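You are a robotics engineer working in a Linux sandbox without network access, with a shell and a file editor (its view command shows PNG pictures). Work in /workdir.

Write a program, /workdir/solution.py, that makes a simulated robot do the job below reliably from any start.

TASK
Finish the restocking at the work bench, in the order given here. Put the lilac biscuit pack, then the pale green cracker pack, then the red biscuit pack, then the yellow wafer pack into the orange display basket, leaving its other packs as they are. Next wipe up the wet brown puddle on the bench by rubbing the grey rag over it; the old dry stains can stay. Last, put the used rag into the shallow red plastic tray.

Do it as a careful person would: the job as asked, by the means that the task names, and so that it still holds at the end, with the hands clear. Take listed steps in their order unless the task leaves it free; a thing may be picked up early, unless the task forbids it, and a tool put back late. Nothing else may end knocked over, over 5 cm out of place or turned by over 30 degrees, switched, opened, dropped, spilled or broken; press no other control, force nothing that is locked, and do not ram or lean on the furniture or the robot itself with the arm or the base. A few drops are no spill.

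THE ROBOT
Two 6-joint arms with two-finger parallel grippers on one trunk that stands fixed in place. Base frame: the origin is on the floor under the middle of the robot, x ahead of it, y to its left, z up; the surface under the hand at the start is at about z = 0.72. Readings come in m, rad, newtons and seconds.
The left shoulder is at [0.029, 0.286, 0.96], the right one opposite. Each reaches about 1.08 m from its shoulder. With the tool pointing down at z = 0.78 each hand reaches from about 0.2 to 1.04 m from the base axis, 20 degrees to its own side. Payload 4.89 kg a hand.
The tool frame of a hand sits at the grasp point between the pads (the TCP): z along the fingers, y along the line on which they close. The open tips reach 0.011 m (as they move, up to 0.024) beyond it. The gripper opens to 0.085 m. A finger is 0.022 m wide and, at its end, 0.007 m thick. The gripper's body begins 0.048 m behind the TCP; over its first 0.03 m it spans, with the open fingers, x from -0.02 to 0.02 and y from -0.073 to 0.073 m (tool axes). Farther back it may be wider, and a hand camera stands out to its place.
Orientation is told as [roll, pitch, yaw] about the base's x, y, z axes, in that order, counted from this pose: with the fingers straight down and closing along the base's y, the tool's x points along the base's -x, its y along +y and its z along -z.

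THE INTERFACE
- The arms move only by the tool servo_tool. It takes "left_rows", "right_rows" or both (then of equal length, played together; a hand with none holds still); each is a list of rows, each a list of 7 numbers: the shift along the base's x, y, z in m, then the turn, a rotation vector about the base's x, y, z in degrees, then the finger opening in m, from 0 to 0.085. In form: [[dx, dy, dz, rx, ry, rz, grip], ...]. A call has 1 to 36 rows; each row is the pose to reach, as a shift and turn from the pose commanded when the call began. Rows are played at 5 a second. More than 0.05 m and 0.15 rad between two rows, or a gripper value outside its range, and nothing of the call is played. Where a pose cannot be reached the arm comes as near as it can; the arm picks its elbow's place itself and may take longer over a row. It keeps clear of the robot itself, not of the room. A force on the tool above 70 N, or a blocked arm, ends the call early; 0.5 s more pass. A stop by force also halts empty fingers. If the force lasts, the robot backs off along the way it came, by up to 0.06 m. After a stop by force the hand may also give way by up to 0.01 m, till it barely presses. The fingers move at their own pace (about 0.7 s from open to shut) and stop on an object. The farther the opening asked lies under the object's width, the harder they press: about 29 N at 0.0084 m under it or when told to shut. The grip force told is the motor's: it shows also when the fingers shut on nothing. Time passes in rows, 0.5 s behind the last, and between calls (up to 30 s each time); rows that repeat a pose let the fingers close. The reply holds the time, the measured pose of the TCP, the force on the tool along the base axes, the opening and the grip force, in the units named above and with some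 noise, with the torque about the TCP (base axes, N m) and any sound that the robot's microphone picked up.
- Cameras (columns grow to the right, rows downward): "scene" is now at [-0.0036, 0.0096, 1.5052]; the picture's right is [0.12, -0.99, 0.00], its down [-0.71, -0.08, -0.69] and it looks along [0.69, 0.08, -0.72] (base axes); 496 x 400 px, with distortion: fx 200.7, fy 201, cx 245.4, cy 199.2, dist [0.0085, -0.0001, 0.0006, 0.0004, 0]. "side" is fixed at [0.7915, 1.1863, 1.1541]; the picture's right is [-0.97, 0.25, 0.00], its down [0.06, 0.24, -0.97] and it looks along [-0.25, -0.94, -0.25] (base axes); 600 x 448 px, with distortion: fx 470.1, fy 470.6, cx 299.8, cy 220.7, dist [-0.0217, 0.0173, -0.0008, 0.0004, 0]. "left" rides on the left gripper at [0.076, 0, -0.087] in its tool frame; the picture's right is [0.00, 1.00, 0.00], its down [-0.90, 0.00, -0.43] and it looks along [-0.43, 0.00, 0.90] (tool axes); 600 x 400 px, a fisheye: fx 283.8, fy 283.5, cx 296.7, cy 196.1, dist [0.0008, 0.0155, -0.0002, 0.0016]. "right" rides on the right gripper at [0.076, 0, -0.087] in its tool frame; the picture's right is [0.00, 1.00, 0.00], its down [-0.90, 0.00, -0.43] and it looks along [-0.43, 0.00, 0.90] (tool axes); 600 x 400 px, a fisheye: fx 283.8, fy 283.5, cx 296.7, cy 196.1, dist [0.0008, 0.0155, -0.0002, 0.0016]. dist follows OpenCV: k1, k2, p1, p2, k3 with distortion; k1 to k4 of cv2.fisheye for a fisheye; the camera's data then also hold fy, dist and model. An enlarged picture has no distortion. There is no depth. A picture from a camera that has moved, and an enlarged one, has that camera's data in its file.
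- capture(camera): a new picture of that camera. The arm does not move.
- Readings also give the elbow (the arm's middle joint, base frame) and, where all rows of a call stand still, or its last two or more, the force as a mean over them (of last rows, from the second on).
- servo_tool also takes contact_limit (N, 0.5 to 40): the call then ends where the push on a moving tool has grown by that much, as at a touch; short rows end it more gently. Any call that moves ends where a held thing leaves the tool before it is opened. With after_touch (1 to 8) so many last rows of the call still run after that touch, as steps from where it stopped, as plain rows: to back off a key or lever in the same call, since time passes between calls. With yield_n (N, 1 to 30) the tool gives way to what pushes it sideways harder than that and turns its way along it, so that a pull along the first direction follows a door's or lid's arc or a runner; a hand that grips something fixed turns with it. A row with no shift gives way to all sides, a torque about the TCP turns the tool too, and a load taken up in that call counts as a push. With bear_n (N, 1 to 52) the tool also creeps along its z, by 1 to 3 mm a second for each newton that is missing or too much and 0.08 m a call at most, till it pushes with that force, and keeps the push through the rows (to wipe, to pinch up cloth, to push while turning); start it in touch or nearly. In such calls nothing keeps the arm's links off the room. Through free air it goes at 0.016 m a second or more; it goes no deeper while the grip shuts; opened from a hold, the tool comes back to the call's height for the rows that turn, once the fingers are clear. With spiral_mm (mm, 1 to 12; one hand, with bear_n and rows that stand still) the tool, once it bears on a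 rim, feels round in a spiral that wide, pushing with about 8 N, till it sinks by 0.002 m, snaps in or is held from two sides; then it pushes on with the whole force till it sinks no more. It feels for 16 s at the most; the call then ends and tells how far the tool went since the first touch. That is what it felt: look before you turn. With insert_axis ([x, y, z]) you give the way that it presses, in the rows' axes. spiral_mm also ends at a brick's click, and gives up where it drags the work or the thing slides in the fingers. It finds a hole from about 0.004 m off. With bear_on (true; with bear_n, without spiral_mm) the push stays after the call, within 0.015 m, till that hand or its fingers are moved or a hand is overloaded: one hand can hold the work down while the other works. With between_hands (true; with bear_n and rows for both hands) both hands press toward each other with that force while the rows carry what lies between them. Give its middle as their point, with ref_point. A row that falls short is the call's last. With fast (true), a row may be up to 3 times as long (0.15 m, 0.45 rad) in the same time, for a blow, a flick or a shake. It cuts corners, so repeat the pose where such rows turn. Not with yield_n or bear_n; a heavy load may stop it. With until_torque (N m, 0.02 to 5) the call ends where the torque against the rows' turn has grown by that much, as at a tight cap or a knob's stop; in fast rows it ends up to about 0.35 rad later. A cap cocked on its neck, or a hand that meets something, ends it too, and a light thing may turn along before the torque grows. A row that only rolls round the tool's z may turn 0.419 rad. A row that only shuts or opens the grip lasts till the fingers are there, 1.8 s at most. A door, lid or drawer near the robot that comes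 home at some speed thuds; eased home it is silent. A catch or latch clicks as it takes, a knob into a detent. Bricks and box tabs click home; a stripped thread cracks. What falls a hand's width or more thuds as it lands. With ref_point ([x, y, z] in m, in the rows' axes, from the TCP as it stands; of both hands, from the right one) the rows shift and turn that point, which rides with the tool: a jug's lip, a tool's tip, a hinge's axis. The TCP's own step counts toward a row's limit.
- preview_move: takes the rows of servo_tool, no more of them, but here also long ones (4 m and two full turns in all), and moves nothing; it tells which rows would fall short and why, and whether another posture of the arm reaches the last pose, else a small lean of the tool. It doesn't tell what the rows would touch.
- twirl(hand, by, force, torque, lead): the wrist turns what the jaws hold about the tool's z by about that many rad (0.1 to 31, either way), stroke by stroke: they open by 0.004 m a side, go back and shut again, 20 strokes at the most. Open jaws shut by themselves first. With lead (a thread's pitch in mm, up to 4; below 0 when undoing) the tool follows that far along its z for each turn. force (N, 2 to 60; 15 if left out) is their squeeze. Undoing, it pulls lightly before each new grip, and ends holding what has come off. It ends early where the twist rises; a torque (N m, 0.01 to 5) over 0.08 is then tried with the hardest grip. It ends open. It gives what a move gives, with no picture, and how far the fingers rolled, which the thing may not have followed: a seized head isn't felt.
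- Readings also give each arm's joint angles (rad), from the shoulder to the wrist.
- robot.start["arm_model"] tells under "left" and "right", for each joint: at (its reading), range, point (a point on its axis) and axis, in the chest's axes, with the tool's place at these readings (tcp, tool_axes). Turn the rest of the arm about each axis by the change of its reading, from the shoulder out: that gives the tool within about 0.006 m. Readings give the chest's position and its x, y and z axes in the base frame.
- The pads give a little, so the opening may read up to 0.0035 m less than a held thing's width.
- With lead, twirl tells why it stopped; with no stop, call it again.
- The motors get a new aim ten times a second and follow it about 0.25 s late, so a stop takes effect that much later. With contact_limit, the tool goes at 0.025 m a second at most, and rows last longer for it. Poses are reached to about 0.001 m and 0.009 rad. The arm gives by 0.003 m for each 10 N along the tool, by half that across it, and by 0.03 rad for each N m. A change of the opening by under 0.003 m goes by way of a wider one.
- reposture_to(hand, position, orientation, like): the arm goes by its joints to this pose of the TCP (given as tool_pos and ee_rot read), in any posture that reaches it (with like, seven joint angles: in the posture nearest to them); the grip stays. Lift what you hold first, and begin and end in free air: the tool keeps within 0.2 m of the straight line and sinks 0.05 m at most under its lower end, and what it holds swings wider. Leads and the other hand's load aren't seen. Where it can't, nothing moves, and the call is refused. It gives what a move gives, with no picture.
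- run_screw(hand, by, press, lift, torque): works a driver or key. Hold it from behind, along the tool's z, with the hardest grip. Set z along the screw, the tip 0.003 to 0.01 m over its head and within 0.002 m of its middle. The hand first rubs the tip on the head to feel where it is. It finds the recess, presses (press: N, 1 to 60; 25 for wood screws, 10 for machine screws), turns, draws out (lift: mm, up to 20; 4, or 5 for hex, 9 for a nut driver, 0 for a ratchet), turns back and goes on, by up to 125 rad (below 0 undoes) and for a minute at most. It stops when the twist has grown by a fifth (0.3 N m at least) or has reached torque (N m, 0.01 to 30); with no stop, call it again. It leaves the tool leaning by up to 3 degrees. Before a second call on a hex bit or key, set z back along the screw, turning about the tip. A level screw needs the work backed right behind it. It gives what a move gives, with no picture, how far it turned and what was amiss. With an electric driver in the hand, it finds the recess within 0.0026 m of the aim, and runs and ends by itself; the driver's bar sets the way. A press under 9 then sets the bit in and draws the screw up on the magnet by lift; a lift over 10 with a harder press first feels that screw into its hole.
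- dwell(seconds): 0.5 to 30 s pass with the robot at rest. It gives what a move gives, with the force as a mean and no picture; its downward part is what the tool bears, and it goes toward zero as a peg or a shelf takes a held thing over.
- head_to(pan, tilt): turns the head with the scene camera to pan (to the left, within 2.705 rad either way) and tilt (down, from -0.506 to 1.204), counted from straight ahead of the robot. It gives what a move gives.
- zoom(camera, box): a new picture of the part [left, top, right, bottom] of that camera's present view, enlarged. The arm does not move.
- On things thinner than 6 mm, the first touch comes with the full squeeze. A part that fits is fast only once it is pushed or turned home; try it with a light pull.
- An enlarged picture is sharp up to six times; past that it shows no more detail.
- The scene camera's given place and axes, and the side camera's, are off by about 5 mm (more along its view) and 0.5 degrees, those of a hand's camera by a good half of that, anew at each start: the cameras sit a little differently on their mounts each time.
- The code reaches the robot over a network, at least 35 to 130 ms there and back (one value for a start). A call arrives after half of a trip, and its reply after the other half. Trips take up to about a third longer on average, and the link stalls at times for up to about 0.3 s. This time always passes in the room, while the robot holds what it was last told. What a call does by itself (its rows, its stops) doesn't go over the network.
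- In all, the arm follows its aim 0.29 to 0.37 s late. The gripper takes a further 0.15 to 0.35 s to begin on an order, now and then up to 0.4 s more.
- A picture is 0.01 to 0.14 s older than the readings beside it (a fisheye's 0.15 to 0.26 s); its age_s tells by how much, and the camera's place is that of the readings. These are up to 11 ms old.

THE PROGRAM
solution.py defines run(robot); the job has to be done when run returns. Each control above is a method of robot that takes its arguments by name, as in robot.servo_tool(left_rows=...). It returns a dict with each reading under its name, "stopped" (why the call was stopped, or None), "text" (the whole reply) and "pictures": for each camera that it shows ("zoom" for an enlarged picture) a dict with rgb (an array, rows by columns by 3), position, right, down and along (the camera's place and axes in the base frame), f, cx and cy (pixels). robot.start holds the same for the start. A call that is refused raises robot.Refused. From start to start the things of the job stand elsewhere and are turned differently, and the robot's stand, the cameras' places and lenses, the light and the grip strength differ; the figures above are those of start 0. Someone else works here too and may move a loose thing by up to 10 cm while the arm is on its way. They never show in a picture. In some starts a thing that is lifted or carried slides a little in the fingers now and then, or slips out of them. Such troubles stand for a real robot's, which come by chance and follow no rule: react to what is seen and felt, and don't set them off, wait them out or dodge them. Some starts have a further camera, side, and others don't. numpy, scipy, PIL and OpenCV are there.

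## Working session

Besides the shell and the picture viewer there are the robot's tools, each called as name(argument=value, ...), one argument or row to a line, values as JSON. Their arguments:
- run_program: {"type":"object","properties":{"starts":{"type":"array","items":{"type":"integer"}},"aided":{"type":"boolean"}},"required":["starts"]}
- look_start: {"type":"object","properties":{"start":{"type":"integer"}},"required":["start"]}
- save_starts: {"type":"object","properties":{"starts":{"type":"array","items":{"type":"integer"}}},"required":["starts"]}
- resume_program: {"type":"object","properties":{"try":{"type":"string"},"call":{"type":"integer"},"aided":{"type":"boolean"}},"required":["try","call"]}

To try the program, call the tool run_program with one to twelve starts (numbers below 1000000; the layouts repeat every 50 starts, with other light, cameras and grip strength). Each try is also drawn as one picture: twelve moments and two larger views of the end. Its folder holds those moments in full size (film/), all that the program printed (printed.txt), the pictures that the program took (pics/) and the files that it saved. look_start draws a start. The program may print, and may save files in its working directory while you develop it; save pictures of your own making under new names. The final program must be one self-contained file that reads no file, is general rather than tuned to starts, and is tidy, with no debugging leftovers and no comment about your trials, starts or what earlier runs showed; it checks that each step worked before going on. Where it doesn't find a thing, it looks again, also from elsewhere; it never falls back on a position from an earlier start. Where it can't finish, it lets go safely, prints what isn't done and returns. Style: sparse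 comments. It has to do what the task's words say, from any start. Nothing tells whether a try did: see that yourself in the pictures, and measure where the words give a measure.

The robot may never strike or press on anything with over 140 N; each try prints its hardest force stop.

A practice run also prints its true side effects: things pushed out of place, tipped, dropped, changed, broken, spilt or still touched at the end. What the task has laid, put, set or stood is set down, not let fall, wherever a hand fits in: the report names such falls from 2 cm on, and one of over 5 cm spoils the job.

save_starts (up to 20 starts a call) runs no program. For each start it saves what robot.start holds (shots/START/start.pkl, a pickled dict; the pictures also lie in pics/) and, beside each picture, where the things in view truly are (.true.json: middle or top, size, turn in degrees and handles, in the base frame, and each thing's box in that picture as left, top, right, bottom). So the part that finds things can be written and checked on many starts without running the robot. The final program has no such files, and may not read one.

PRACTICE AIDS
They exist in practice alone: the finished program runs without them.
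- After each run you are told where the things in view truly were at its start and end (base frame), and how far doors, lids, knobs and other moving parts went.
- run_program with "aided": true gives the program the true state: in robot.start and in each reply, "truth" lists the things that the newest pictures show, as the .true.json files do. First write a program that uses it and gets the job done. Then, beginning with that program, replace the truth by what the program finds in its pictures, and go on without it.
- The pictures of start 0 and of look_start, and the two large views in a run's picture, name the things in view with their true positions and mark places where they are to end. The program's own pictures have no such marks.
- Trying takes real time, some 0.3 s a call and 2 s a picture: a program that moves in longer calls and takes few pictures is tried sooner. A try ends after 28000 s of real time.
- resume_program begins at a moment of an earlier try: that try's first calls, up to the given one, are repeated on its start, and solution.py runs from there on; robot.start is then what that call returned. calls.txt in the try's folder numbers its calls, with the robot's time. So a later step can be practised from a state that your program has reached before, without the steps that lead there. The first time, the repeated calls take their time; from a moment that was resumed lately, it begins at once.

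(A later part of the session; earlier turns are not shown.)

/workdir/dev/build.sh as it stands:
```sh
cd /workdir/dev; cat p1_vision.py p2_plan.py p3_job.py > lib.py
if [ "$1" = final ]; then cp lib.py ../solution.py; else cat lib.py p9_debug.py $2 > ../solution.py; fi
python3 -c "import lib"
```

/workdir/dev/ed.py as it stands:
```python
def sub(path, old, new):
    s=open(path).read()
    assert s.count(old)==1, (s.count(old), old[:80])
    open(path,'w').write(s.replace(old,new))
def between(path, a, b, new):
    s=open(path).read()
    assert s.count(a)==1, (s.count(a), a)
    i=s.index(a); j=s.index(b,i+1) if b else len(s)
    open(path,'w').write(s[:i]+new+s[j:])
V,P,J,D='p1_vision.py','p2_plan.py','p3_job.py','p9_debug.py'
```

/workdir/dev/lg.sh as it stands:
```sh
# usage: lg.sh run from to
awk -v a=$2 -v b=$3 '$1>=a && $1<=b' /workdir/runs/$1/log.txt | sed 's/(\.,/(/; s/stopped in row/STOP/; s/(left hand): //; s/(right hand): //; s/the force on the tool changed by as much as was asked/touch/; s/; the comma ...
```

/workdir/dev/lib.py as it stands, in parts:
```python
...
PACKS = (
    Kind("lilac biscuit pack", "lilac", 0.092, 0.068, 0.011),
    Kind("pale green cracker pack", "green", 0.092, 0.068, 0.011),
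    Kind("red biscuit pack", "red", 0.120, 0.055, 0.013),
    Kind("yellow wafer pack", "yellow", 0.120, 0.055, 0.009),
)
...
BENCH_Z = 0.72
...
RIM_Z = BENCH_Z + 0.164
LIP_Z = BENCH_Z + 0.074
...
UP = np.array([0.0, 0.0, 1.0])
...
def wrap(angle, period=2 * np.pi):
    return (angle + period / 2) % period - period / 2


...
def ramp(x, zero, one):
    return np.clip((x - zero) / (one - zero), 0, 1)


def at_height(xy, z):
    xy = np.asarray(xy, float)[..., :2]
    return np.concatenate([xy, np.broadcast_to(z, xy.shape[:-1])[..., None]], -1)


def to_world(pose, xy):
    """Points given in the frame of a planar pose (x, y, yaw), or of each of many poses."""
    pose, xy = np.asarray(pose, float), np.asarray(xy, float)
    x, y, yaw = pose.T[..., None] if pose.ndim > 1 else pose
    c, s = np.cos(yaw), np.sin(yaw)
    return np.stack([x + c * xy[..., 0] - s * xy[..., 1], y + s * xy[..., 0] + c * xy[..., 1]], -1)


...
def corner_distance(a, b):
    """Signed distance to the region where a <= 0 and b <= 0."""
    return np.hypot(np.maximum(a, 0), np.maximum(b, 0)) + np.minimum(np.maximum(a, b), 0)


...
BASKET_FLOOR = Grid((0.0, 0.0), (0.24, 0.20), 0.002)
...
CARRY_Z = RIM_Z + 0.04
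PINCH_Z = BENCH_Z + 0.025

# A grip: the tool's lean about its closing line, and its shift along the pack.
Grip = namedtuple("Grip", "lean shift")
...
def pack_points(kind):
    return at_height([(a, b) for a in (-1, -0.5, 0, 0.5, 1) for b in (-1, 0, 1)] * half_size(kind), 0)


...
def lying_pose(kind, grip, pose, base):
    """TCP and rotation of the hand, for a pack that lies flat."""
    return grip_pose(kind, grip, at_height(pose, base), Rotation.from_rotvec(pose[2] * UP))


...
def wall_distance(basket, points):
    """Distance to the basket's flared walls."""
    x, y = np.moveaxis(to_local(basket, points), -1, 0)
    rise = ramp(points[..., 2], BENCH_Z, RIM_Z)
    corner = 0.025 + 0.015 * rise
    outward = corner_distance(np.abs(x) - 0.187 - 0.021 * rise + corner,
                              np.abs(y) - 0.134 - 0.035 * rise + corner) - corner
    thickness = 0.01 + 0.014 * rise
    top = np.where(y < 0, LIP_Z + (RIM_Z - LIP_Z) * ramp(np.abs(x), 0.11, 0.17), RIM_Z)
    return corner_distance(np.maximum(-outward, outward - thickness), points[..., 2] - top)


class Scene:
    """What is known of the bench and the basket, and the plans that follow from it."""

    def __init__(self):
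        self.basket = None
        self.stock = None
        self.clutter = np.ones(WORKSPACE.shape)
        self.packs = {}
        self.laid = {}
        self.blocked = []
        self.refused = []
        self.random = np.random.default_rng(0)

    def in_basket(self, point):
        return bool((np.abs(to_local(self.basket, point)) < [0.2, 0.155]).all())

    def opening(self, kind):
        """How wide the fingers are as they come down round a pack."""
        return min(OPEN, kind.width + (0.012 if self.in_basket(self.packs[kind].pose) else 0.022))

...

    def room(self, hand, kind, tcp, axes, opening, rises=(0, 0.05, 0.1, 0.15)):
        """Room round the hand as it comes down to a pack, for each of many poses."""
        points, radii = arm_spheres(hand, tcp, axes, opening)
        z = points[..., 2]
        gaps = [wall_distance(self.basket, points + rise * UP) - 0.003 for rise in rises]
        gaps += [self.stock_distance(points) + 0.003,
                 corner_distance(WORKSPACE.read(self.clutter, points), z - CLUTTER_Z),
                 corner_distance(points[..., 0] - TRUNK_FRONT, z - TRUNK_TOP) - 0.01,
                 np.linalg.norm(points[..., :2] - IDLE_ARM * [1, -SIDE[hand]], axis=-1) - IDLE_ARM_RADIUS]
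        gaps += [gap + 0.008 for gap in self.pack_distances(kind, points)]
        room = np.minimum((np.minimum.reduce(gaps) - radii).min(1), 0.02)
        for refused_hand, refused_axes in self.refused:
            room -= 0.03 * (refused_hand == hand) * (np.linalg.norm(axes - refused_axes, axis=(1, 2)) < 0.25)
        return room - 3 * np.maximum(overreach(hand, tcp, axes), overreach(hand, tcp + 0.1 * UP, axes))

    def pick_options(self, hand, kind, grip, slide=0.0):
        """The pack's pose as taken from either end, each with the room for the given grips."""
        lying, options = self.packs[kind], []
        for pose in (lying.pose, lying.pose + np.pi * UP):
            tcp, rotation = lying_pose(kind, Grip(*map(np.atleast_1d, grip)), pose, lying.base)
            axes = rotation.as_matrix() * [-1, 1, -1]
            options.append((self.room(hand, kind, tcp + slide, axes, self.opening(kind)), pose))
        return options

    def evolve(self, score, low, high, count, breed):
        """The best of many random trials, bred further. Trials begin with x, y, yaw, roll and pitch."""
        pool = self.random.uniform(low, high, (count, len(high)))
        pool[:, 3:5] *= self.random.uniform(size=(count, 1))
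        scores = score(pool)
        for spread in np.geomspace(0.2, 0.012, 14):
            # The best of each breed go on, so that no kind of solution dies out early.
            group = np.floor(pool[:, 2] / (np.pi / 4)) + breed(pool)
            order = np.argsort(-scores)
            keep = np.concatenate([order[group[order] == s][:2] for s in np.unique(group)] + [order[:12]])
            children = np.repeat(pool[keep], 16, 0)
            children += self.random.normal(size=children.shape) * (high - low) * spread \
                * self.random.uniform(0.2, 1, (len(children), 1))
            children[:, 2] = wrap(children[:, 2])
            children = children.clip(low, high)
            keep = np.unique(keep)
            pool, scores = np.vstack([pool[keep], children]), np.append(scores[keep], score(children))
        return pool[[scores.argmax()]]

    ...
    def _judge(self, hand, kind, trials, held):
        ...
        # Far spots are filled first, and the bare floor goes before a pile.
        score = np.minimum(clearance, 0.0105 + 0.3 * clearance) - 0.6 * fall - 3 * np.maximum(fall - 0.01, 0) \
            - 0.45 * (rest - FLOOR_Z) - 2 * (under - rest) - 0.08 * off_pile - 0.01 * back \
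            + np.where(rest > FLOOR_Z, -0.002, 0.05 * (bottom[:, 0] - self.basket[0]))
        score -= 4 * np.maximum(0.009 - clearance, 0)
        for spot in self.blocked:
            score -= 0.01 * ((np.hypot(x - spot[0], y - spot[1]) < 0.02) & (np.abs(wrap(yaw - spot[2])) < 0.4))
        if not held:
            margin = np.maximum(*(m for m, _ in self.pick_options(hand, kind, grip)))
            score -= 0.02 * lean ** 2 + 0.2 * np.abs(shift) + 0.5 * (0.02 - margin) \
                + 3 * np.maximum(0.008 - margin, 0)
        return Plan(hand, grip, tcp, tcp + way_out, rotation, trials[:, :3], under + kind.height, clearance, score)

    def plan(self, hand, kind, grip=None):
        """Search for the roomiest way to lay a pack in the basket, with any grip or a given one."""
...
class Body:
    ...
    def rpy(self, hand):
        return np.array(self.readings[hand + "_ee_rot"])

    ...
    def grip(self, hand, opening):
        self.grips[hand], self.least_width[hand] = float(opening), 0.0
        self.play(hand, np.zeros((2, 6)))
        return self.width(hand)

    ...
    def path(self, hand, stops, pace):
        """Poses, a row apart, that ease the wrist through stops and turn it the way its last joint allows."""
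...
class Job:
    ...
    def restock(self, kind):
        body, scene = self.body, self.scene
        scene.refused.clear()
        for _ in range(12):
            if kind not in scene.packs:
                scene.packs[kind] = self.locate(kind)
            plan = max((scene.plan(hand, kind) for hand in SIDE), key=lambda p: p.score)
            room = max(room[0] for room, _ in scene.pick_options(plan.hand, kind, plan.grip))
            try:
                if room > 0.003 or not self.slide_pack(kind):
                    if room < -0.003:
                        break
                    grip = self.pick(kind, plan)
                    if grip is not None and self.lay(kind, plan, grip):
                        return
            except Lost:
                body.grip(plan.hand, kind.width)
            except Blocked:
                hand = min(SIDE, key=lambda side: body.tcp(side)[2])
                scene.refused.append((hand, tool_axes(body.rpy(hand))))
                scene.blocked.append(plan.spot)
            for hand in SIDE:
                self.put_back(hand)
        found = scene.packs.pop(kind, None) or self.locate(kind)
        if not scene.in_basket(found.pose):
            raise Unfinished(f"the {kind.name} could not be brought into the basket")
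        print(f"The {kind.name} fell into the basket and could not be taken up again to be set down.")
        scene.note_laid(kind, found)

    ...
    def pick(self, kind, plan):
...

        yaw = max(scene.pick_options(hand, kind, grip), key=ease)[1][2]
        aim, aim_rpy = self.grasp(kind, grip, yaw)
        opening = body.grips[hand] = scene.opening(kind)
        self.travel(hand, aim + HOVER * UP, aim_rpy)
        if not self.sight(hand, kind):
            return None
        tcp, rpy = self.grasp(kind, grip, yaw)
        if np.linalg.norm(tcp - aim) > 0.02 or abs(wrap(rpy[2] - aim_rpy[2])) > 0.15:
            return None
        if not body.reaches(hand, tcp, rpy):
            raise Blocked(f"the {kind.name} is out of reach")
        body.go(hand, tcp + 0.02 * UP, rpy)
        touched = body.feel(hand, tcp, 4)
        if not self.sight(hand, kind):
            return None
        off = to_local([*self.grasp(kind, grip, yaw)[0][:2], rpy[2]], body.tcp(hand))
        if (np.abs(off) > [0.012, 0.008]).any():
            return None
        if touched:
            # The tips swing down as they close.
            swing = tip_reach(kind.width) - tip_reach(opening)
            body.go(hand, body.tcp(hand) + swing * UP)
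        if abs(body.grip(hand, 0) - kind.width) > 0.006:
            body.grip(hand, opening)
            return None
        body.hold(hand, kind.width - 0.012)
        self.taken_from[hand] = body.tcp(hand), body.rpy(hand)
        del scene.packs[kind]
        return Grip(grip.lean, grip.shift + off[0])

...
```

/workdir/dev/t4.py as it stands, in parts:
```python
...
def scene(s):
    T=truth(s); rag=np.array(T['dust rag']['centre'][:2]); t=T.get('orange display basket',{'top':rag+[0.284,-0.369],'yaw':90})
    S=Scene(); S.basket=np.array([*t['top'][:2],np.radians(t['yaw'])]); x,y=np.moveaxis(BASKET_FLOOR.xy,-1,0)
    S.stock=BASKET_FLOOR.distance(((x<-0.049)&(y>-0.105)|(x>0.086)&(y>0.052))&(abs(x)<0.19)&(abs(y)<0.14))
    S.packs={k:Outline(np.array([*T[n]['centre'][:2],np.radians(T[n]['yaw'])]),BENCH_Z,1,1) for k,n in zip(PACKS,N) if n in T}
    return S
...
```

```bash
cd /workdir/dev; sh lg.sh 022_start38 25 480 220 | grep -v "survey\|find_pud\|V0\|inhand\|grip_in" | head -130
```

```text
  26.0   play left 6  [0.825 0.105 1.044] [0.000 0.203 -1.520] err0 F [-0.8, -0.9, 0.1] w 0.0852 0.0
  26.0 refine_basket (V6,[1.011 -0.032 1.579]) -> ([1.010 -0.030 1.574],0.9968)
  26.0 plan_slide (left,lilac,arr(417, 681)) -> (left,[0.789 0.095 0.759],[0.287 -0.473 -0.704],[-0.039 0.005 0.000],0.0200,0.0302)
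  26.0 plan_slide (right,lilac,arr(417, 681)) -> (right,[0.787 0.091 0.758],[-0.083 -0.561 0.058],[-0.035 0.003 0.000],0.0200,0.0304)
  26.0 plan (right,lilac,(0.0000,0.0000)) -> Plan(right lean0 sh0 spot[0.021 0.058 0.621] rpy[-0.261 0.001 2.195] place[0.948 -0.013 0.754] clr11 sc2)
  45.8   play left 19  [0.471 0.560 1.069] [-0.001 -0.005 -0.004] err1 F [-0.2, -0.3, -0.2] w 0.0852 0.1
  50.6   play right 21  [0.760 -0.139 0.836] [-0.161 -0.030 1.321] err43 F [-0.8, 0.8, 0.1] w 0.0854 0.0 stops so far: 1, the hardest at 76 N STOP 21 the force on the tool passed its limit at 76 N (the readings are from 
  52.0   play right 3  [0.760 -0.140 0.839] [-0.136 -0.028 1.321] err3 F [0.3, 0.0, 0.3] w 0.0854 0.1 stops so far: 1, the hardest at 76 N
  56.9   play right 21  [0.752 -0.141 0.793] [0.000 0.003 1.330] err1 F [-0.3, 0.2, 0.1] w 0.0854 0.1 stops so far: 1, the hardest at 76 N
  56.9 find_on_bench (V7,lilac,0.4500,.) -> ([0.756 -0.144 1.310],0.7200,1.0000,2.9297)
  59.0   play right 4  [0.755 -0.143 0.759] [0.002 -0.002 1.316] err1 F [0.5, 0.6, -1.0] w 0.0854 0.0 stops so far: 1, the hardest at 76 N
  60.8   play right 5 {'contact_limit': 4} [0.756 -0.144 0.739] [0.002 -0.002 1.316] err1 F [0.0, 0.8, 0.2] w 0.0854 0.0 stops so far: 1, the hardest at 76 N
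  60.8 find_on_bench (V8,lilac,0.4500,.) -> ([0.756 -0.144 1.306],0.7200,0.8937,2.4433)
  63.7   play right 2  [0.756 -0.144 0.739] [0.000 -0.002 1.316] err0 F [-0.2, 0.4, -0.7] w 0.0676 29.6 stops so far: 1, the hardest at 76 N
  63.7 pick (lilac,P) -> (0.0000,-0.0006)
  68.7   play right 21  [0.723 0.099 0.767] [-0.002 0.002 1.009] err2 F [-0.7, -0.5, -0.9] w 0.0676 30.3 stops so far: 1, the hardest at 76 N
  70.8   play right 7 {'contact_limit': 3} [0.721 0.100 0.740] [-0.002 0.002 1.009] err2 F [-0.6, -0.3, -0.8] w 0.0676 29.9 stops so far: 1, the hardest at 76 N
  72.4   play right 2  [0.721 0.100 0.740] [-0.002 0.002 1.009] err0 F [0.6, -0.2, 0.4] w 0.0782 0.0 stops so far: 1, the hardest at 76 N
  75.0   play right 9  [0.722 0.101 0.962] [-0.002 0.002 1.009] err2 F [-0.6, -0.2, 0.7] w 0.0782 0.1 stops so far: 1, the hardest at 76 N
  79.7   play right 20  [0.718 0.095 0.788] [-0.079 -0.564 0.054] err2 F [-0.1, 0.2, -0.4] w 0.0001 23.6 stops so far: 1, the hardest at 76 N
  82.3   play right 12 {'contact_limit': 3} [0.717 0.097 0.757] [-0.079 -0.564 0.054] err19 F [0.6, -0.5, 0.6] w 0.0001 24.0 stops so far: 1, the hardest at 76 N STOP 10 touch
  88.2   play right 26 {'bear_n': 3} [0.786 0.091 0.757] [-0.079 -0.564 0.054] err1 F [-0.2, 0.7, -0.3] w 0.0001 24.0 stops so far: 1, the hardest at 76 N
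  89.8   play right 4  [0.786 0.092 0.778] [-0.078 -0.564 0.052] err1 F [-0.2, 0.2, 0.2] w 0.0001 24.7 stops so far: 1, the hardest at 76 N
  91.6   play right 5  [0.718 0.096 0.807] [-0.078 -0.564 0.054] err2 F [0.0, 0.1, -0.2] w 0.0001 23.7 stops so far: 1, the hardest at 76 N
  93.8   play right 7  [0.718 0.096 0.963] [-0.078 -0.564 0.054] err1 F [0.1, 0.2, -0.4] w 0.0001 24.4 stops so far: 1, the hardest at 76 N
  93.8 PUSHED TO WALL lilac [0.79172904 0.09363179 1.01049825]
  98.7   play right 21  [0.469 -0.560 1.071] [0.000 -0.004 0.005] err2 F [-0.7, -0.6, -0.6] w 0.0001 23.9 stops so far: 1, the hardest at 76 N
  99.9 find_on_bench (V9,lilac,0.4500,.) -> ([0.759 0.104 1.018],0.7200,0.9604,1.9180)
  99.9 locate (lilac) -> ([0.759 0.104 1.018],0.7200,0.9604,1.9180)
  99.9 plan (left,lilac) -> Plan(left lean25 sh21 spot[0.023 0.050 0.397] rpy[0.063 0.420 1.998] place[0.950 0.019 0.751] clr14 sc-4)
  99.9 plan (right,lilac) -> Plan(right lean24 sh24 spot[0.037 0.032 2.325] rpy[0.145 0.301 -2.325] place[0.956 -0.010 0.760] clr16 sc-6)
 109.5   play left 27  [0.744 0.080 0.796] [0.002 0.440 -2.124] err1 F [-0.2, 0.1, 0.0] w 0.0852 0.0 stops so far: 1, the hardest at 76 N
 109.5 find_on_bench (V10,lilac,0.4500,.) -> ([0.764 0.098 1.015],0.7200,1.0000,2.8160)
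 111.6   play left 4  [0.750 0.074 0.762] [0.002 0.440 -2.124] err1 F [-0.2, -1.1, 0.7] w 0.0852 0.0 stops so far: 1, the hardest at 76 N
 113.4   play left 5 {'contact_limit': 4} [0.749 0.073 0.742] [0.002 0.440 -2.124] err1 F [-0.4, -0.3, 0.3] w 0.0852 0.0 stops so far: 1, the hardest at 76 N
 113.4 find_on_bench (V11,lilac,0.4500,.) -> ([0.764 0.096 1.011],0.7200,0.9297,2.3566)
 116.1   play left 2  [0.749 0.073 0.742] [0.000 0.440 -2.124] err0 F [-0.2, -0.5, -0.4] w 0.0674 29.9 stops so far: 1, the hardest at 76 N
 116.1 pick (lilac,P) -> (0.4396,0.0209)
 122.5   play left 28  [0.743 0.030 0.953] [0.042 0.424 0.580] err1 F [-0.7, -0.2, -0.1] w 0.0674 29.5 stops so far: 1, the hardest at 76 N
 126.0   play left 14  [0.932 0.028 0.948] [0.063 0.419 1.995] err1 F [-0.3, 0.1, 0.1] w 0.0674 30.3 stops so far: 1, the hardest at 76 N
 126.0 basket_has_moved (V12,[1.010 -0.030 1.574]) -> False
 128.9   play left 9  [0.948 0.019 0.776] [0.063 0.419 1.995] err1 F [0.2, 0.0, -0.5] w 0.0674 29.6 stops so far: 1, the hardest at 76 N
 131.3   play left 9 {'contact_limit': 2.5} [0.949 0.019 0.750] [0.061 0.424 1.993] err11 F [0.9, -0.6, -0.3] w 0.0674 29.6 stops so far: 1, the hardest at 76 N STOP 9 touch
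 131.3 lower (left,P) -> -0.0013
 133.2   play left 2  [0.949 0.020 0.750] [0.061 0.422 1.993] err1 F [0.5, -0.5, -0.3] w 0.0758 0.1 stops so far: 1, the hardest at 76 N
 136.4   play left 12  [0.932 0.027 0.950] [0.061 0.422 1.993] err1 F [0.7, -0.7, -0.2] w 0.0758 0.0 stops so far: 1, the hardest at 76 N
 136.4 shows_at (V13,lilac,[0.960 -0.007 1.971],0.7370) -> True
 136.4 lay (lilac,P(0.4396,0.0209)) -> True
 136.4 plan_slide (left,green,arr(417, 681)) -> (left,[0.783 -0.112 0.758],[-0.002 -0.518 0.002],[-0.017 -0.001 0.000],0.0200,0.0299)
 136.4 plan_slide (right,green,arr(417, 681)) -> (right,[0.785 -0.106 0.758],[0.067 -0.532 -0.040],[-0.020 -0.001 0.000],0.0200,0.0298)
 136.4 plan (right,green,(0.0000,0.0000)) -> Plan(right lean0 sh0 spot[0.015 0.049 -3.108] rpy[0.230 0.174 -1.534] place[0.957 -0.019 0.763] clr16 sc3)
 154.8   play left 24  [0.470 0.559 1.069] [-0.005 0.003 0.003] err1 F [0.3, 0.3, -0.8] w 0.0758 0.1 stops so far: 1, the hardest at 76 N
 159.0   play right 17  [0.366 -0.264 0.794] [0.000 0.002 -0.377] err1 F [0.1, 0.1, 0.3] w 0.0848 0.1 stops so far: 1, the hardest at 76 N
 159.0 find_on_bench (V14,green,0.4500,.) -> ([0.395 -0.312 2.788],0.7200,0.8830,2.3116)
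 159.0 pick (green,P) -> None
 162.2   play right 10  [0.366 -0.265 0.944] [0.000 0.002 -0.377] err1 F [0.5, 0.4, 0.2] w 0.0848 0.1 stops so far: 1, the hardest at 76 N
 162.2 plan (right,green,(0.0000,0.0000)) -> Plan(right lean0 sh0 spot[0.018 0.051 0.036] rpy[-0.219 -0.198 1.610] place[0.955 -0.016 0.764] clr16 sc2)
 168.2   play right 23  [0.393 -0.305 0.964] [0.000 -0.003 2.386] err2 F [-0.3, -0.6, -0.9] w 0.0848 0.1 stops so far: 1, the hardest at 76 N
 171.2   play right 11  [0.395 -0.311 0.795] [-0.004 0.001 2.789] err2 F [0.0, 0.1, 0.5] w 0.0848 0.1 stops so far: 1, the hardest at 76 N
 171.2 find_on_bench (V15,green,0.4500,.) -> ([0.415 -0.341 2.794],0.7200,1.0000,2.7653)
 171.2 pick (green,P) -> None
 174.2   play right 9  [0.394 -0.312 0.943] [-0.004 0.001 2.789] err2 F [-0.3, 0.5, 0.3] w 0.0848 0.0 stops so far: 1, the hardest at 76 N
 174.2 plan (right,green,(0.0000,0.0000)) -> Plan(right lean0 sh0 spot[0.015 0.049 -3.118] rpy[0.228 0.170 -1.545] place[0.957 -0.019 0.763] clr15 sc2)
 180.3   play right 23  [0.413 -0.338 0.963] [0.004 -0.003 0.042] err1 F [0.5, 0.1, 0.3] w 0.0848 0.1 stops so far: 1, the hardest at 76 N
 183.3   play right 11  [0.414 -0.341 0.794] [0.003 0.005 -0.339] err1 F [-0.1, 1.4, 0.4] w 0.0848 0.0 stops so far: 1, the hardest at 76 N
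 183.3 find_on_bench (V16,green,0.4500,.) -> ([0.413 -0.340 2.794],0.7200,0.9985,2.8225)
 185.4   play right 4  [0.414 -0.340 0.758] [-0.005 0.002 -0.348] err2 F [0.6, -0.2, -0.5] w 0.0848 0.2 stops so far: 1, the hardest at 76 N
 187.0   play right 4 {'contact_limit': 4} [0.413 -0.340 0.739] [-0.005 0.004 -0.348] err1 F [-0.2, 0.0, 0.3] w 0.0848 0.2 stops so far: 1, the hardest at 76 N
 187.0 find_on_bench (V17,green,0.4500,.) -> ([0.413 -0.340 2.797],0.7200,0.9602,2.5979)
 189.6   play right 2  [0.413 -0.340 0.740] [-0.004 -0.004 -0.347] err0 F [0.8, 0.6, 1.0] w 0.0676 29.5 stops so far: 1, the hardest at 76 N
 189.6 pick (green,P) -> (0.0000,0.0001)
 195.4   play right 25  [0.747 -0.114 0.766] [0.000 0.000 -0.524] err3 F [0.3, -0.5, -0.5] w 0.0676 29.5 stops so far: 1, the hardest at 76 N
 197.6   play right 6 {'contact_limit': 3} [0.749 -0.112 0.741] [0.000 0.000 -0.524] err3 F [1.5, 0.9, -1.4] w 0.0676 29.4 stops so far: 1, the hardest at 76 N
 199.1   play right 2  [0.749 -0.112 0.741] [0.000 0.000 -0.524] err0 F [0.9, -0.5, 0.5] w 0.0785 0.0 stops so far: 1, the hardest at 76 N
 201.7   play right 9  [0.750 -0.113 0.965] [0.000 0.000 -0.524] err1 F [0.7, 0.4, -0.3] w 0.0785 0.0 stops so far: 1, the hardest at 76 N
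 205.9   play right 17  [0.470 -0.558 1.069] [-0.002 0.005 -0.002] err3 F [0.0, 0.2, 0.4] w 0.0785 0.1 stops so far: 1, the hardest at 76 N
 212.0   play left 27  [0.731 -0.115 0.788] [-0.006 -0.521 0.004] err1 F [0.4, -1.2, -0.7] w 0.0001 23.9 stops so far: 1, the hardest at 76 N
 214.6   play left 12 {'contact_limit': 3} [0.733 -0.114 0.757] [-0.006 -0.521 0.004] err19 F [0.0, -0.4, -0.1] w 0.0001 24.1 stops so far: 1, the hardest at 76 N STOP 10 touch
 220.5   play left 26 {'bear_n': 3} [0.784 -0.112 0.757] [-0.006 -0.521 0.004] err0 F [-0.9, 0.9, -0.2] w 0.0001 24.1 stops so far: 1, the hardest at 76 N
 222.1   play left 4  [0.784 -0.111 0.777] [-0.006 -0.521 0.004] err1 F [-0.4, 0.7, 0.3] w 0.0001 24.3 stops so far: 1, the hardest at 76 N
 223.9   play left 5  [0.733 -0.116 0.807] [-0.007 -0.520 0.003] err1 F [0.0, 0.6, -0.4] w 0.0001 24.3 stops so far: 1, the hardest at 76 N
 226.1   play left 7  [0.730 -0.113 0.965] [-0.005 -0.520 0.003] err3 F [0.1, -0.8, 0.3] w 0.0001 24.0 stops so far: 1, the hardest at 76 N
 226.1 PUSHED TO WALL green [ 0.79999308 -0.11009005 -0.51808773]
 231.2   play left 22  [0.471 0.557 1.068] [0.001 -0.002 -0.002] err4 F [-0.6, 0.1, -0.2] w 0.0001 24.2 stops so far: 1, the hardest at 76 N
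 232.3 find_on_bench (V18,green,0.4500,.) -> ([0.782 -0.101 2.627],0.7200,0.8696,1.6865)
 232.3 locate (green) -> ([0.782 -0.101 2.627],0.7200,0.8696,1.6865)
 232.3 plan (left,green) -> Plan(left lean-21 sh-24 spot[0.022 0.046 -2.801] rpy[0.018 -0.379 -1.234] place[0.953 0.020 0.759] clr17 sc0)
 232.3 plan (right,green) -> Plan(right lean-23 sh-14 spot[0.021 0.052 -0.078] rpy[-0.116 -0.370 1.541] place[0.955 -0.030 0.763] clr18 sc-3)
 242.3   play left 27  [0.756 -0.085 0.796] [0.000 -0.370 -0.516] err1 F [0.4, 0.1, -0.7] w 0.085 0.0 stops so far: 1, the hardest at 76 N
 242.3 find_on_bench (V19,green,0.4500,.) -> ([0.784 -0.108 2.614],0.7200,0.9939,2.4938)
 244.4   play left 4  [0.758 -0.093 0.762] [0.003 -0.377 -0.527] err0 F [-0.3, 0.1, 0.7] w 0.085 0.0 stops so far: 1, the hardest at 76 N
 246.2   play left 5 {'contact_limit': 4} [0.757 -0.093 0.742] [0.003 -0.377 -0.527] err1 F [0.0, -0.5, 0.2] w 0.085 0.0 stops so far: 1, the hardest at 76 N
 246.2 find_on_bench (V20,green,0.4500,.) -> ([0.782 -0.107 2.605],0.7200,0.8517,2.0165)
 249.1   play left 2  [0.757 -0.094 0.742] [0.003 -0.377 -0.527] err0 F [0.7, 1.3, 0.3] w 0.0677 29.5 stops so far: 1, the hardest at 76 N
 249.1 pick (green,P) -> (-0.3746,-0.0222)
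 252.9   play left 15  [0.930 0.031 0.947] [0.012 -0.379 -1.228] err1 F [-2.7, 0.3, 1.1] w 0.0677 29.9 stops so far: 1, the hardest at 76 N
 252.9 basket_has_moved (V21,[1.010 -0.030 1.574]) -> True
 256.9   play left 14  [0.875 0.033 1.041] [0.004 -0.199 0.000] err3 F [0.1, 0.1, 0.2] w 0.0677 29.2 stops so far: 1, the hardest at 76 N
 256.9 refine_basket (V22,[1.010 -0.030 1.574]) -> ([1.048 0.005 1.495],0.1403)
 256.9 find_basket ((V22)) -> [1.125 -0.025 1.217]
 256.9 refine_basket (V22,[1.010 -0.030 4.716]) -> ([1.039 0.006 4.641],0.1621)
 256.9 refine_basket (V22,[1.125 -0.025 1.217]) -> ([1.129 -0.025 1.215],0.7526)
 256.9 basket_shift (left) -> 0.1248
 256.9 plan (left,green,(-0.3746,-0.0222)) -> Plan(left lean-21 sh-22 spot[0.116 0.100 -1.526] rpy[0.007 -0.572 -0.314] place[1.046 0.128 0.751] clr-29 sc-188)
 262.0   play left 9  [1.010 0.138 0.951] [0.004 -0.573 -0.311] err3 F [-1.1, 0.0, 1.3] w 0.0677 29.8 stops so far: 1, the hardest at 76 N
 262.0 basket_has_moved (V23,[1.129 -0.025 1.215]) -> False
 262.0 lay (green,P(-0.3746,-0.0222)) -> False
 266.6   play left 17  [0.759 -0.093 0.792] [0.005 -0.379 -0.531] err2 F [0.8, -1.2, 2.2] w 0.0677 29.8 stops so far: 1, the hardest at 76 N
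 270.1   play left 12 {'contact_limit': 4} [0.756 -0.094 0.743] [0.000 -0.379 -0.529] err1 F [0.3, -0.5, 0.9] w 0.0677 30.0 stops so far: 1, the hardest at 76 N STOP 12 touch
 271.7   play left 2  [0.756 -0.094 0.743] [0.000 -0.379 -0.529] err0 F [0.4, -0.4, -0.3] w 0.0776 0.1 stops so far: 1, the hardest at 76 N
 274.8   play left 12  [0.756 -0.094 0.943] [0.000 -0.379 -0.529] err2 F [-0.4, -0.3, 0.4] w 0.0776 0.0 stops so far: 1, the hardest at 76 N
 280.2   play left 23  [0.470 0.558 1.071] [0.000 -0.001 -0.005] err2 F [0.3, -0.3, -0.2] w 0.0776 0.1 stops so far: 1, the hardest at 76 N
 281.3 find_on_bench (V24,green,0.4500,.) -> ([0.719 -0.066 2.614],0.7200,0.5683,1.3175)
 286.1   play right 18  [0.718 -0.067 0.965] [0.000 0.148 -0.003] err1 F [0.0, 0.8, 0.7] w 0.0785 0.1 stops so far: 1, the hardest at 76 N
 286.1 find_on_bench (V25,green,0.6800,.) -> ([0.722 -0.076 2.632],0.7200,1.0000,2.6752)
 286.1 locate (green) -> ([0.722 -0.076 2.632],0.7200,1.0000,2.6752)
 286.1 plan (left,green) -> Plan(left lean-29 sh-25 spot[-0.021 0.100 -1.619] rpy[0.097 -0.615 -0.451] place[0.996 0.003 0.752] clr-19 sc-175)
 286.1 plan (right,green) -> Plan(right lean-28 sh-26 spot[-0.011 0.095 -0.091] rpy[-0.257 -0.659 1.247] place[1.016 -0.033 0.756] clr-16 sc-177)
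 295.1   play right 18  [0.470 -0.560 1.069] [-0.002 0.005 0.000] err1 F [0.4, -0.2, -0.1] w 0.0785 0.1 stops so far: 1, the hardest at 76 N
 301.1   play left 26  [0.694 -0.057 0.797] [0.000 -0.494 -0.504] err3 F [-0.4, -0.3, -0.3] w 0.0852 0.2 stops so far: 1, the hardest at 76 N
 301.1 find_on_bench (V26,green,0.4500,.) -> ([0.721 -0.074 2.622],0.7200,0.9947,2.3462)
 303.1   play left 4  [0.692 -0.058 0.762] [0.005 -0.501 -0.522] err1 F [0.2, -0.2, -0.2] w 0.0852 0.0 stops so far: 1, the hardest at 76 N
 304.7   play left 4 {'contact_limit': 4} [0.693 -0.058 0.742] [0.005 -0.501 -0.522] err1 F [-0.2, -0.1, 0.1] w 0.0852 0.0 stops so far: 1, the hardest at 76 N
 304.7 find_on_bench (V27,green,0.4500,.) -> ([0.718 -0.071 2.627],0.7200,0.7158,1.9387)
 307.5   play left 2  [0.693 -0.058 0.742] [0.005 -0.501 -0.522] err0 F [1.0, 0.3, 0.6] w 0.068 29.1 stops so far: 1, the hardest at 76 N
 307.5 pick (green,P) -> (-0.4979,-0.0199)
 311.5   play left 16  [0.952 0.022 0.948] [0.089 -0.618 -0.448] err2 F [-0.8, -0.8, -0.9] w 0.068 29.9 stops so far: 1, the hardest at 76 N
 311.5 basket_has_moved (V28,[1.129 -0.025 1.215]) -> False
 311.5 lay (green,P(-0.4979,-0.0199)) -> False
 315.6   play left 15  [0.693 -0.057 0.792] [0.004 -0.499 -0.520] err1 F [0.4, -0.2, 0.2] w 0.068 29.8 stops so far: 1, the hardest at 76 N
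```

```bash
cd /workdir/dev; sh lg.sh 022_start17 25 480 200 | grep -v "survey\|find_pud\|V0\|inhand\|grip_in" | awk '/PUSHED TO WALL green/{f=1} f' | head -70
```

```text
 208.0 PUSHED TO WALL green [ 0.78751744 -0.20412975 -0.29220671]
 212.2   play right 18  [0.471 -0.560 1.069] [-0.002 -0.009 -0.002] err1 F [0.6, 0.7, -1.1] w 0.0 25.7
 213.3 find_on_bench (V16,green,0.4500,.) -> ([0.804 -0.230 2.831],0.7200,0.9105,1.7814)
 213.3 locate (green) -> ([0.804 -0.230 2.831],0.7200,0.9105,1.7814)
 213.3 plan (left,green) -> Plan(left lean-20 sh-22 spot[0.029 0.050 0.113] rpy[-0.000 -0.204 0.150] place[0.930 0.058 0.758] clr17 sc-98)
 213.3 plan (right,green) -> Plan(right lean23 sh24 spot[0.090 -0.029 -2.630] rpy[0.109 0.407 -2.550] place[0.990 -0.030 0.758] clr22 sc-4)
 222.8   play right 21  [0.833 -0.239 0.796] [-0.002 0.410 -0.311] err1 F [0.2, 0.4, 0.4] w 0.0852 0.1
 222.8 find_on_bench (V17,green,0.4500,.) -> ([0.790 -0.224 2.846],0.7200,1.0000,2.7996)
 224.7   play right 4  [0.821 -0.233 0.762] [0.002 0.403 -0.293] err1 F [0.2, -0.6, -0.2] w 0.0852 0.1
 225.9   play right 5 {'contact_limit': 4} [0.821 -0.233 0.760] [0.003 0.403 -0.292] err18 F [0.4, -1.0, 0.1] w 0.0852 0.0 STOP 3 touch
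 225.9 find_on_bench (V18,green,0.4500,.) -> ([0.790 -0.224 2.846],0.7200,0.9894,2.8174)
 227.7   play right 4  [0.821 -0.234 0.766] [0.002 0.403 -0.293] err1 F [-0.3, 0.4, -0.9] w 0.0852 0.0
 229.7   play right 2  [0.821 -0.234 0.766] [0.002 0.403 -0.293] err0 F [-0.5, -0.2, 0.1] w 0.0001 24.7
 231.6   play right 2  [0.821 -0.234 0.766] [0.002 0.403 -0.293] err0 F [1.0, 0.0, 0.5] w 0.0852 0.0
 231.6 pick (green,P) -> None
 234.6   play right 11  [0.820 -0.234 0.943] [0.002 0.403 -0.293] err1 F [0.8, -0.6, -0.5] w 0.0852 0.0
 234.6 plan (left,green) -> Plan(left lean13 sh14 spot[0.030 0.054 -3.010] rpy[-0.001 0.189 -2.973] place[0.938 0.062 0.749] clr17 sc-94)
 234.6 plan (right,green) -> Plan(right lean29 sh26 spot[0.099 -0.030 -2.370] rpy[0.025 0.497 -2.321] place[1.003 -0.041 0.759] clr22 sc-14)
 241.4   play right 10  [0.823 -0.234 0.797] [-0.004 0.502 -0.297] err1 F [-0.1, -1.2, 0.5] w 0.0852 0.1
 241.4 find_on_bench (V19,green,0.4500,.) -> ([0.790 -0.224 2.848],0.7200,1.0000,2.8069)
 243.3   play right 4  [0.822 -0.234 0.762] [0.009 0.497 -0.289] err1 F [-0.1, -0.6, 0.3] w 0.0852 0.1
 244.5   play right 5 {'contact_limit': 4} [0.822 -0.234 0.759] [0.010 0.496 -0.290] err17 F [0.9, -1.0, -0.7] w 0.0852 0.2 STOP 3 touch
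 244.5 find_on_bench (V20,green,0.4500,.) -> ([0.790 -0.224 2.851],0.7200,0.9972,2.8092)
 246.4   play right 4  [0.822 -0.234 0.764] [0.009 0.498 -0.290] err1 F [0.3, -0.1, -0.6] w 0.0852 0.1
 248.2   play right 2  [0.822 -0.234 0.764] [0.009 0.498 -0.290] err0 F [0.2, 0.4, 0.9] w 0.0003 26.0
 250.3   play right 2  [0.822 -0.234 0.764] [0.009 0.498 -0.290] err0 F [-0.4, -0.2, -0.3] w 0.0853 0.1
 250.3 pick (green,P) -> None
 253.2   play right 11  [0.807 -0.237 0.944] [0.009 0.498 -0.290] err0 F [0.2, 0.3, 0.7] w 0.0853 0.0
 253.2 plan (left,green) -> Plan(left lean-16 sh-10 spot[0.034 0.042 0.230] rpy[0.047 -0.276 0.253] place[0.946 0.049 0.749] clr17 sc-93)
 253.2 plan (right,green) -> Plan(right lean29 sh26 spot[0.087 -0.033 -2.490] rpy[0.010 0.454 -2.448] place[0.989 -0.041 0.762] clr22 sc-15)
 259.8   play right 9  [0.823 -0.234 0.796] [-0.004 0.499 -0.295] err1 F [0.8, 0.5, 0.1] w 0.0853 0.1
 259.8 find_on_bench (V21,green,0.4500,.) -> ([0.790 -0.224 2.847],0.7200,1.0000,2.8169)
 261.7   play right 4  [0.823 -0.234 0.762] [-0.002 0.499 -0.295] err1 F [0.4, 0.0, 0.3] w 0.0853 0.0
 262.9   play right 5 {'contact_limit': 4} [0.823 -0.234 0.759] [0.000 0.499 -0.295] err18 F [-0.2, 0.5, 0.8] w 0.0853 0.0 STOP 3 touch
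 262.9 find_on_bench (V22,green,0.4500,.) -> ([0.790 -0.224 2.850],0.7200,0.9965,2.8880)
 264.7   play right 4  [0.822 -0.234 0.765] [-0.002 0.499 -0.295] err1 F [-0.7, -0.7, 0.7] w 0.0853 0.1
 266.7   play right 2  [0.822 -0.234 0.765] [-0.002 0.499 -0.295] err0 F [-0.4, -1.0, -0.6] w 0.0001 26.8
 268.6   play right 2  [0.822 -0.234 0.765] [-0.002 0.499 -0.295] err0 F [0.0, 0.0, -0.3] w 0.0854 0.1
 268.6 pick (green,P) -> None
 271.4   play right 11  [0.808 -0.238 0.944] [-0.002 0.497 -0.295] err1 F [-0.3, -0.8, 0.1] w 0.0854 0.0
 271.4 plan (left,green) -> Plan(left lean13 sh15 spot[0.035 0.038 -2.902] rpy[0.004 0.225 -2.864] place[0.942 0.044 0.747] clr16 sc-93)
 271.4 plan (right,green) -> Plan(right lean29 sh26 spot[0.100 -0.031 -2.438] rpy[0.001 0.502 -2.401] place[1.003 -0.040 0.759] clr21 sc-14)
 278.0   play right 10  [0.823 -0.234 0.798] [0.007 0.503 -0.290] err1 F [-0.1, -1.3, 0.6] w 0.0854 0.1
 278.0 find_on_bench (V23,green,0.4500,.) -> ([0.790 -0.224 2.847],0.7200,1.0000,2.8016)
 279.9   play right 4  [0.822 -0.233 0.761] [-0.002 0.499 -0.295] err1 F [-0.1, -0.1, 0.5] w 0.0854 0.4
 280.9   play right 4 {'contact_limit': 4} [0.822 -0.234 0.760] [-0.002 0.499 -0.295] err19 F [0.3, 0.4, 0.1] w 0.0854 0.0 STOP 2 touch
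 280.9 find_on_bench (V24,green,0.4500,.) -> ([0.790 -0.224 2.848],0.7200,0.9990,2.8529)
 282.7   play right 4  [0.823 -0.234 0.767] [-0.002 0.499 -0.295] err0 F [0.0, -0.1, 0.5] w 0.0854 0.1
 284.6   play right 2  [0.823 -0.234 0.767] [-0.003 0.499 -0.295] err0 F [-0.4, 0.1, 0.1] w 0.0002 24.4
 286.6   play right 2  [0.823 -0.234 0.767] [-0.003 0.499 -0.295] err0 F [0.0, -0.6, 0.3] w 0.0847 0.1
 286.6 pick (green,P) -> None
 289.5   play right 11  [0.807 -0.237 0.944] [-0.002 0.499 -0.295] err1 F [0.3, 0.1, 0.8] w 0.0847 0.1
 289.5 plan (left,green) -> Plan(left lean-21 sh-2 spot[0.031 0.049 0.163] rpy[0.145 -0.328 0.149] place[0.949 0.056 0.753] clr16 sc-94)
 289.5 plan (right,green) -> Plan(right lean29 sh26 spot[0.100 -0.033 -2.560] rpy[-0.003 0.479 -2.525] place[1.001 -0.038 0.760] clr22 sc-14)
 296.3   play right 10  [0.822 -0.234 0.797] [-0.003 0.499 -0.295] err0 F [0.7, 0.1, -0.8] w 0.0847 0.1
 296.3 find_on_bench (V25,green,0.4500,.) -> ([0.790 -0.224 2.847],0.7200,1.0000,2.8285)
 298.2   play right 4  [0.822 -0.235 0.762] [-0.003 0.499 -0.295] err1 F [-0.3, 0.7, 0.1] w 0.0847 0.1
 299.3   play right 5 {'contact_limit': 4} [0.823 -0.234 0.759] [-0.002 0.499 -0.295] err17 F [-0.2, -0.5, 0.7] w 0.0847 0.5 STOP 3 touch
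 299.3 find_on_bench (V26,green,0.4500,.) -> ([0.790 -0.224 2.850],0.7200,0.9944,2.8790)
 301.1   play right 4  [0.823 -0.234 0.765] [-0.003 0.499 -0.295] err1 F [0.0, -0.9, -0.4] w 0.0847 0.2
 302.9   play right 2  [0.823 -0.234 0.765] [-0.003 0.499 -0.295] err0 F [1.6, 0.4, 0.4] w 0.0 26.1
 305.0   play right 2  [0.823 -0.234 0.765] [-0.003 0.499 -0.295] err0 F [-0.1, -0.1, -0.5] w 0.0849 0.1
 305.0 pick (green,P) -> None
 307.9   play right 11  [0.804 -0.239 0.944] [-0.002 0.497 -0.295] err1 F [0.1, -0.6, 0.1] w 0.0849 0.1
 307.9 plan (left,green) -> Plan(left lean14 sh12 spot[0.035 0.033 -2.837] rpy[0.012 0.258 -2.798] place[0.945 0.039 0.747] clr17 sc-92)
 307.9 plan (right,green) -> Plan(right lean28 sh26 spot[0.100 -0.031 -2.479] rpy[-0.002 0.499 -2.443] place[1.002 -0.039 0.759] clr22 sc-13)
 314.5   play right 9  [0.823 -0.234 0.796] [0.005 0.503 -0.283] err1 F [-0.1, -0.9, 1.4] w 0.0849 0.1
 314.5 find_on_bench (V27,green,0.4500,.) -> ([0.791 -0.225 2.846],0.7200,1.0000,2.7854)
 316.4   play right 4  [0.822 -0.235 0.761] [-0.004 0.501 -0.295] err1 F [0.3, -0.3, 0.1] w 0.0849 0.1
 317.8   play right 4 {'contact_limit': 4} [0.824 -0.235 0.756] [0.004 0.499 -0.297] err14 F [0.2, -0.2, -0.4] w 0.0849 0.0 STOP 4 touch
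```

```bash
cd /workdir/dev; python3 - <<'E'
from ed import *
between(P,"    rise = ramp(points[..., 2], BENCH_Z, RIM_Z)\n","    return corner_distance(np.maximum(-outward",'''    top = np.where(y < 0, LIP_Z + (RIM_Z - LIP_Z) * ramp(np.abs(x), 0.11, 0.17), RIM_Z)
    z = np.minimum(points[..., 2], top)
    rise = ramp(z, BENCH_Z, RIM_Z)
    corner = 0.025 + 0.015 * rise
    outward = corner_distance(np.abs(x) - 0.187 - 0.021 * rise + corner,
                              np.abs(y) - 0.134 - 0.035 * rise + corner) - corner
    thickness = 0.01 + (0.014 + 0.055 * (RIM_Z - top)) * ramp(z, BENCH_Z, top)
''')
sub(P,"def room(self, hand, kind, tcp, axes, opening, rises=(0, 0.05, 0.1, 0.15)):","def room(self, hand, kind, tcp, axes, opening, rises=WAY_UP, margin=0.0):")
sub(P,"- radii).min(1), 0.02)","- radii).min(1) - margin, 0.02)")
sub(P,"PINCH_Z = BENCH_Z + 0.025\n","PINCH_Z = BENCH_Z + 0.025\nWAY_UP = (0, 0.03, 0.065, 0.11, 0.155)\n")
sub(P,"        self.refused = []\n","        self.refused = []\n        self.margin = 0.0\n")
between(P,"    def pick_options(","    def evolve(",'''    def pick_options(self, hand, kind, grip, slide=np.zeros((1, 3))):
        """The pack's pose as taken from either end, each with the room for the given grips."""
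        lying, options = self.packs[kind], []
        # A pack that lies under the basket's rim would catch on it on the way up.
        pack = at_height(to_world(lying.pose, pack_points(kind)), lying.base + kind.height) + slide[:, None]
        overhead = np.min([wall_distance(self.basket, pack + rise * UP) for rise in WAY_UP[2:]], (0, 2))
        overhead += 1 if self.in_basket(lying.pose) else -0.005
        for pose in (lying.pose, lying.pose + np.pi * UP):
            tcp, rotation = lying_pose(kind, Grip(*map(np.atleast_1d, grip)), pose, lying.base)
            axes = rotation.as_matrix() * [-1, 1, -1]
            room = self.room(hand, kind, tcp + slide, axes, self.opening(kind), margin=self.margin)
            options.append((np.minimum(room, overhead), pose))
        return options

''')
sub(P,'''            margin = np.maximum(*(m for m, _ in self.pick_options(hand, kind, grip)))
            score -= 0.02 * lean ** 2 + 0.2 * np.abs(shift) + 0.5 * (0.02 - margin) \\
                + 3 * np.maximum(0.008 - margin, 0)
''','''            room = np.maximum(*(room for room, _ in self.pick_options(hand, kind, grip)))
            score -= 0.02 * lean ** 2 + 0.2 * np.abs(shift) + 0.5 * (0.02 - room) + 3 * np.maximum(0.008 - room, 0)
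''')
sub(J,'''        scene.refused.clear()
        for _ in range(12):''','''        scene.refused, scene.margin = [], 0.0
        for _ in range(14):''')
sub(J,"                    if room < -0.003:\n","                    if min(room + scene.margin, plan.clearance) < -0.003:\n")
sub(J,'''        if np.linalg.norm(tcp - aim) > 0.02 or abs(wrap(rpy[2] - aim_rpy[2])) > 0.15:
            return None
''','''        room, _ = min(scene.pick_options(hand, kind, grip), key=lambda option: abs(wrap(option[1][2] - yaw)))
        if np.linalg.norm(tcp - aim) > 0.02 or abs(wrap(rpy[2] - aim_rpy[2])) > 0.15 \\
                or room[0] + scene.margin < -0.003:
            return None
''')
sub(J,'''            body.grip(hand, opening)
            return None
''','''            body.grip(hand, opening)
            scene.margin += 0.006 * touched
            return None
''')
E
sh build.sh; python3 - <<'E'
import sys; sys.path.insert(0,'/workdir/dev')
from lib import *
S=Scene(); S.basket=np.array([1.01,-0.03,np.pi/2]); S.stock=np.ones(BASKET_FLOOR.shape)
for yaw in (0,0.5,1.57):
  for k in (PACKS[0],PACKS[2]):
    out=[]
    for x in np.arange(0.73,0.84,0.01):
        pose=np.array([x,-0.1,yaw]); pack=at_height(to_world(pose,pack_points(k)),0.731)
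        if pack[:,0].max()>0.866: break
        out.append('%.0f:%.0f'%((pack[:,0].max()-0.8175)*1000,1000*np.min([wall_distance(S.basket,pack+r*UP) for r in WAY_UP[2:]])))
    print(yaw,k.colour,*out)
E
```

```text
0 lilac -41:41 -31:31 -21:21 -11:11 -1:2 9:2 19:-6 29:-4 39:-4
0 red -27:27 -17:17 -7:7 3:2 13:-0 23:-10 33:-7 43:-0
0.5 lilac -31:30 -21:20 -11:11 -1:2 9:2 19:-7 29:-4 39:-10
0.5 red -22:21 -12:11 -2:2 8:2 18:-6 28:-4 38:-8 48:-10
1.57 lilac -53:53 -43:43 -33:33 -23:23 -13:13 -3:4 7:2 17:-4 27:-6 37:-6 47:-0
1.57 red -60:59 -50:49 -40:40 -30:30 -20:20 -10:10 0:2 10:2 20:-8 30:-4 40:-2
```

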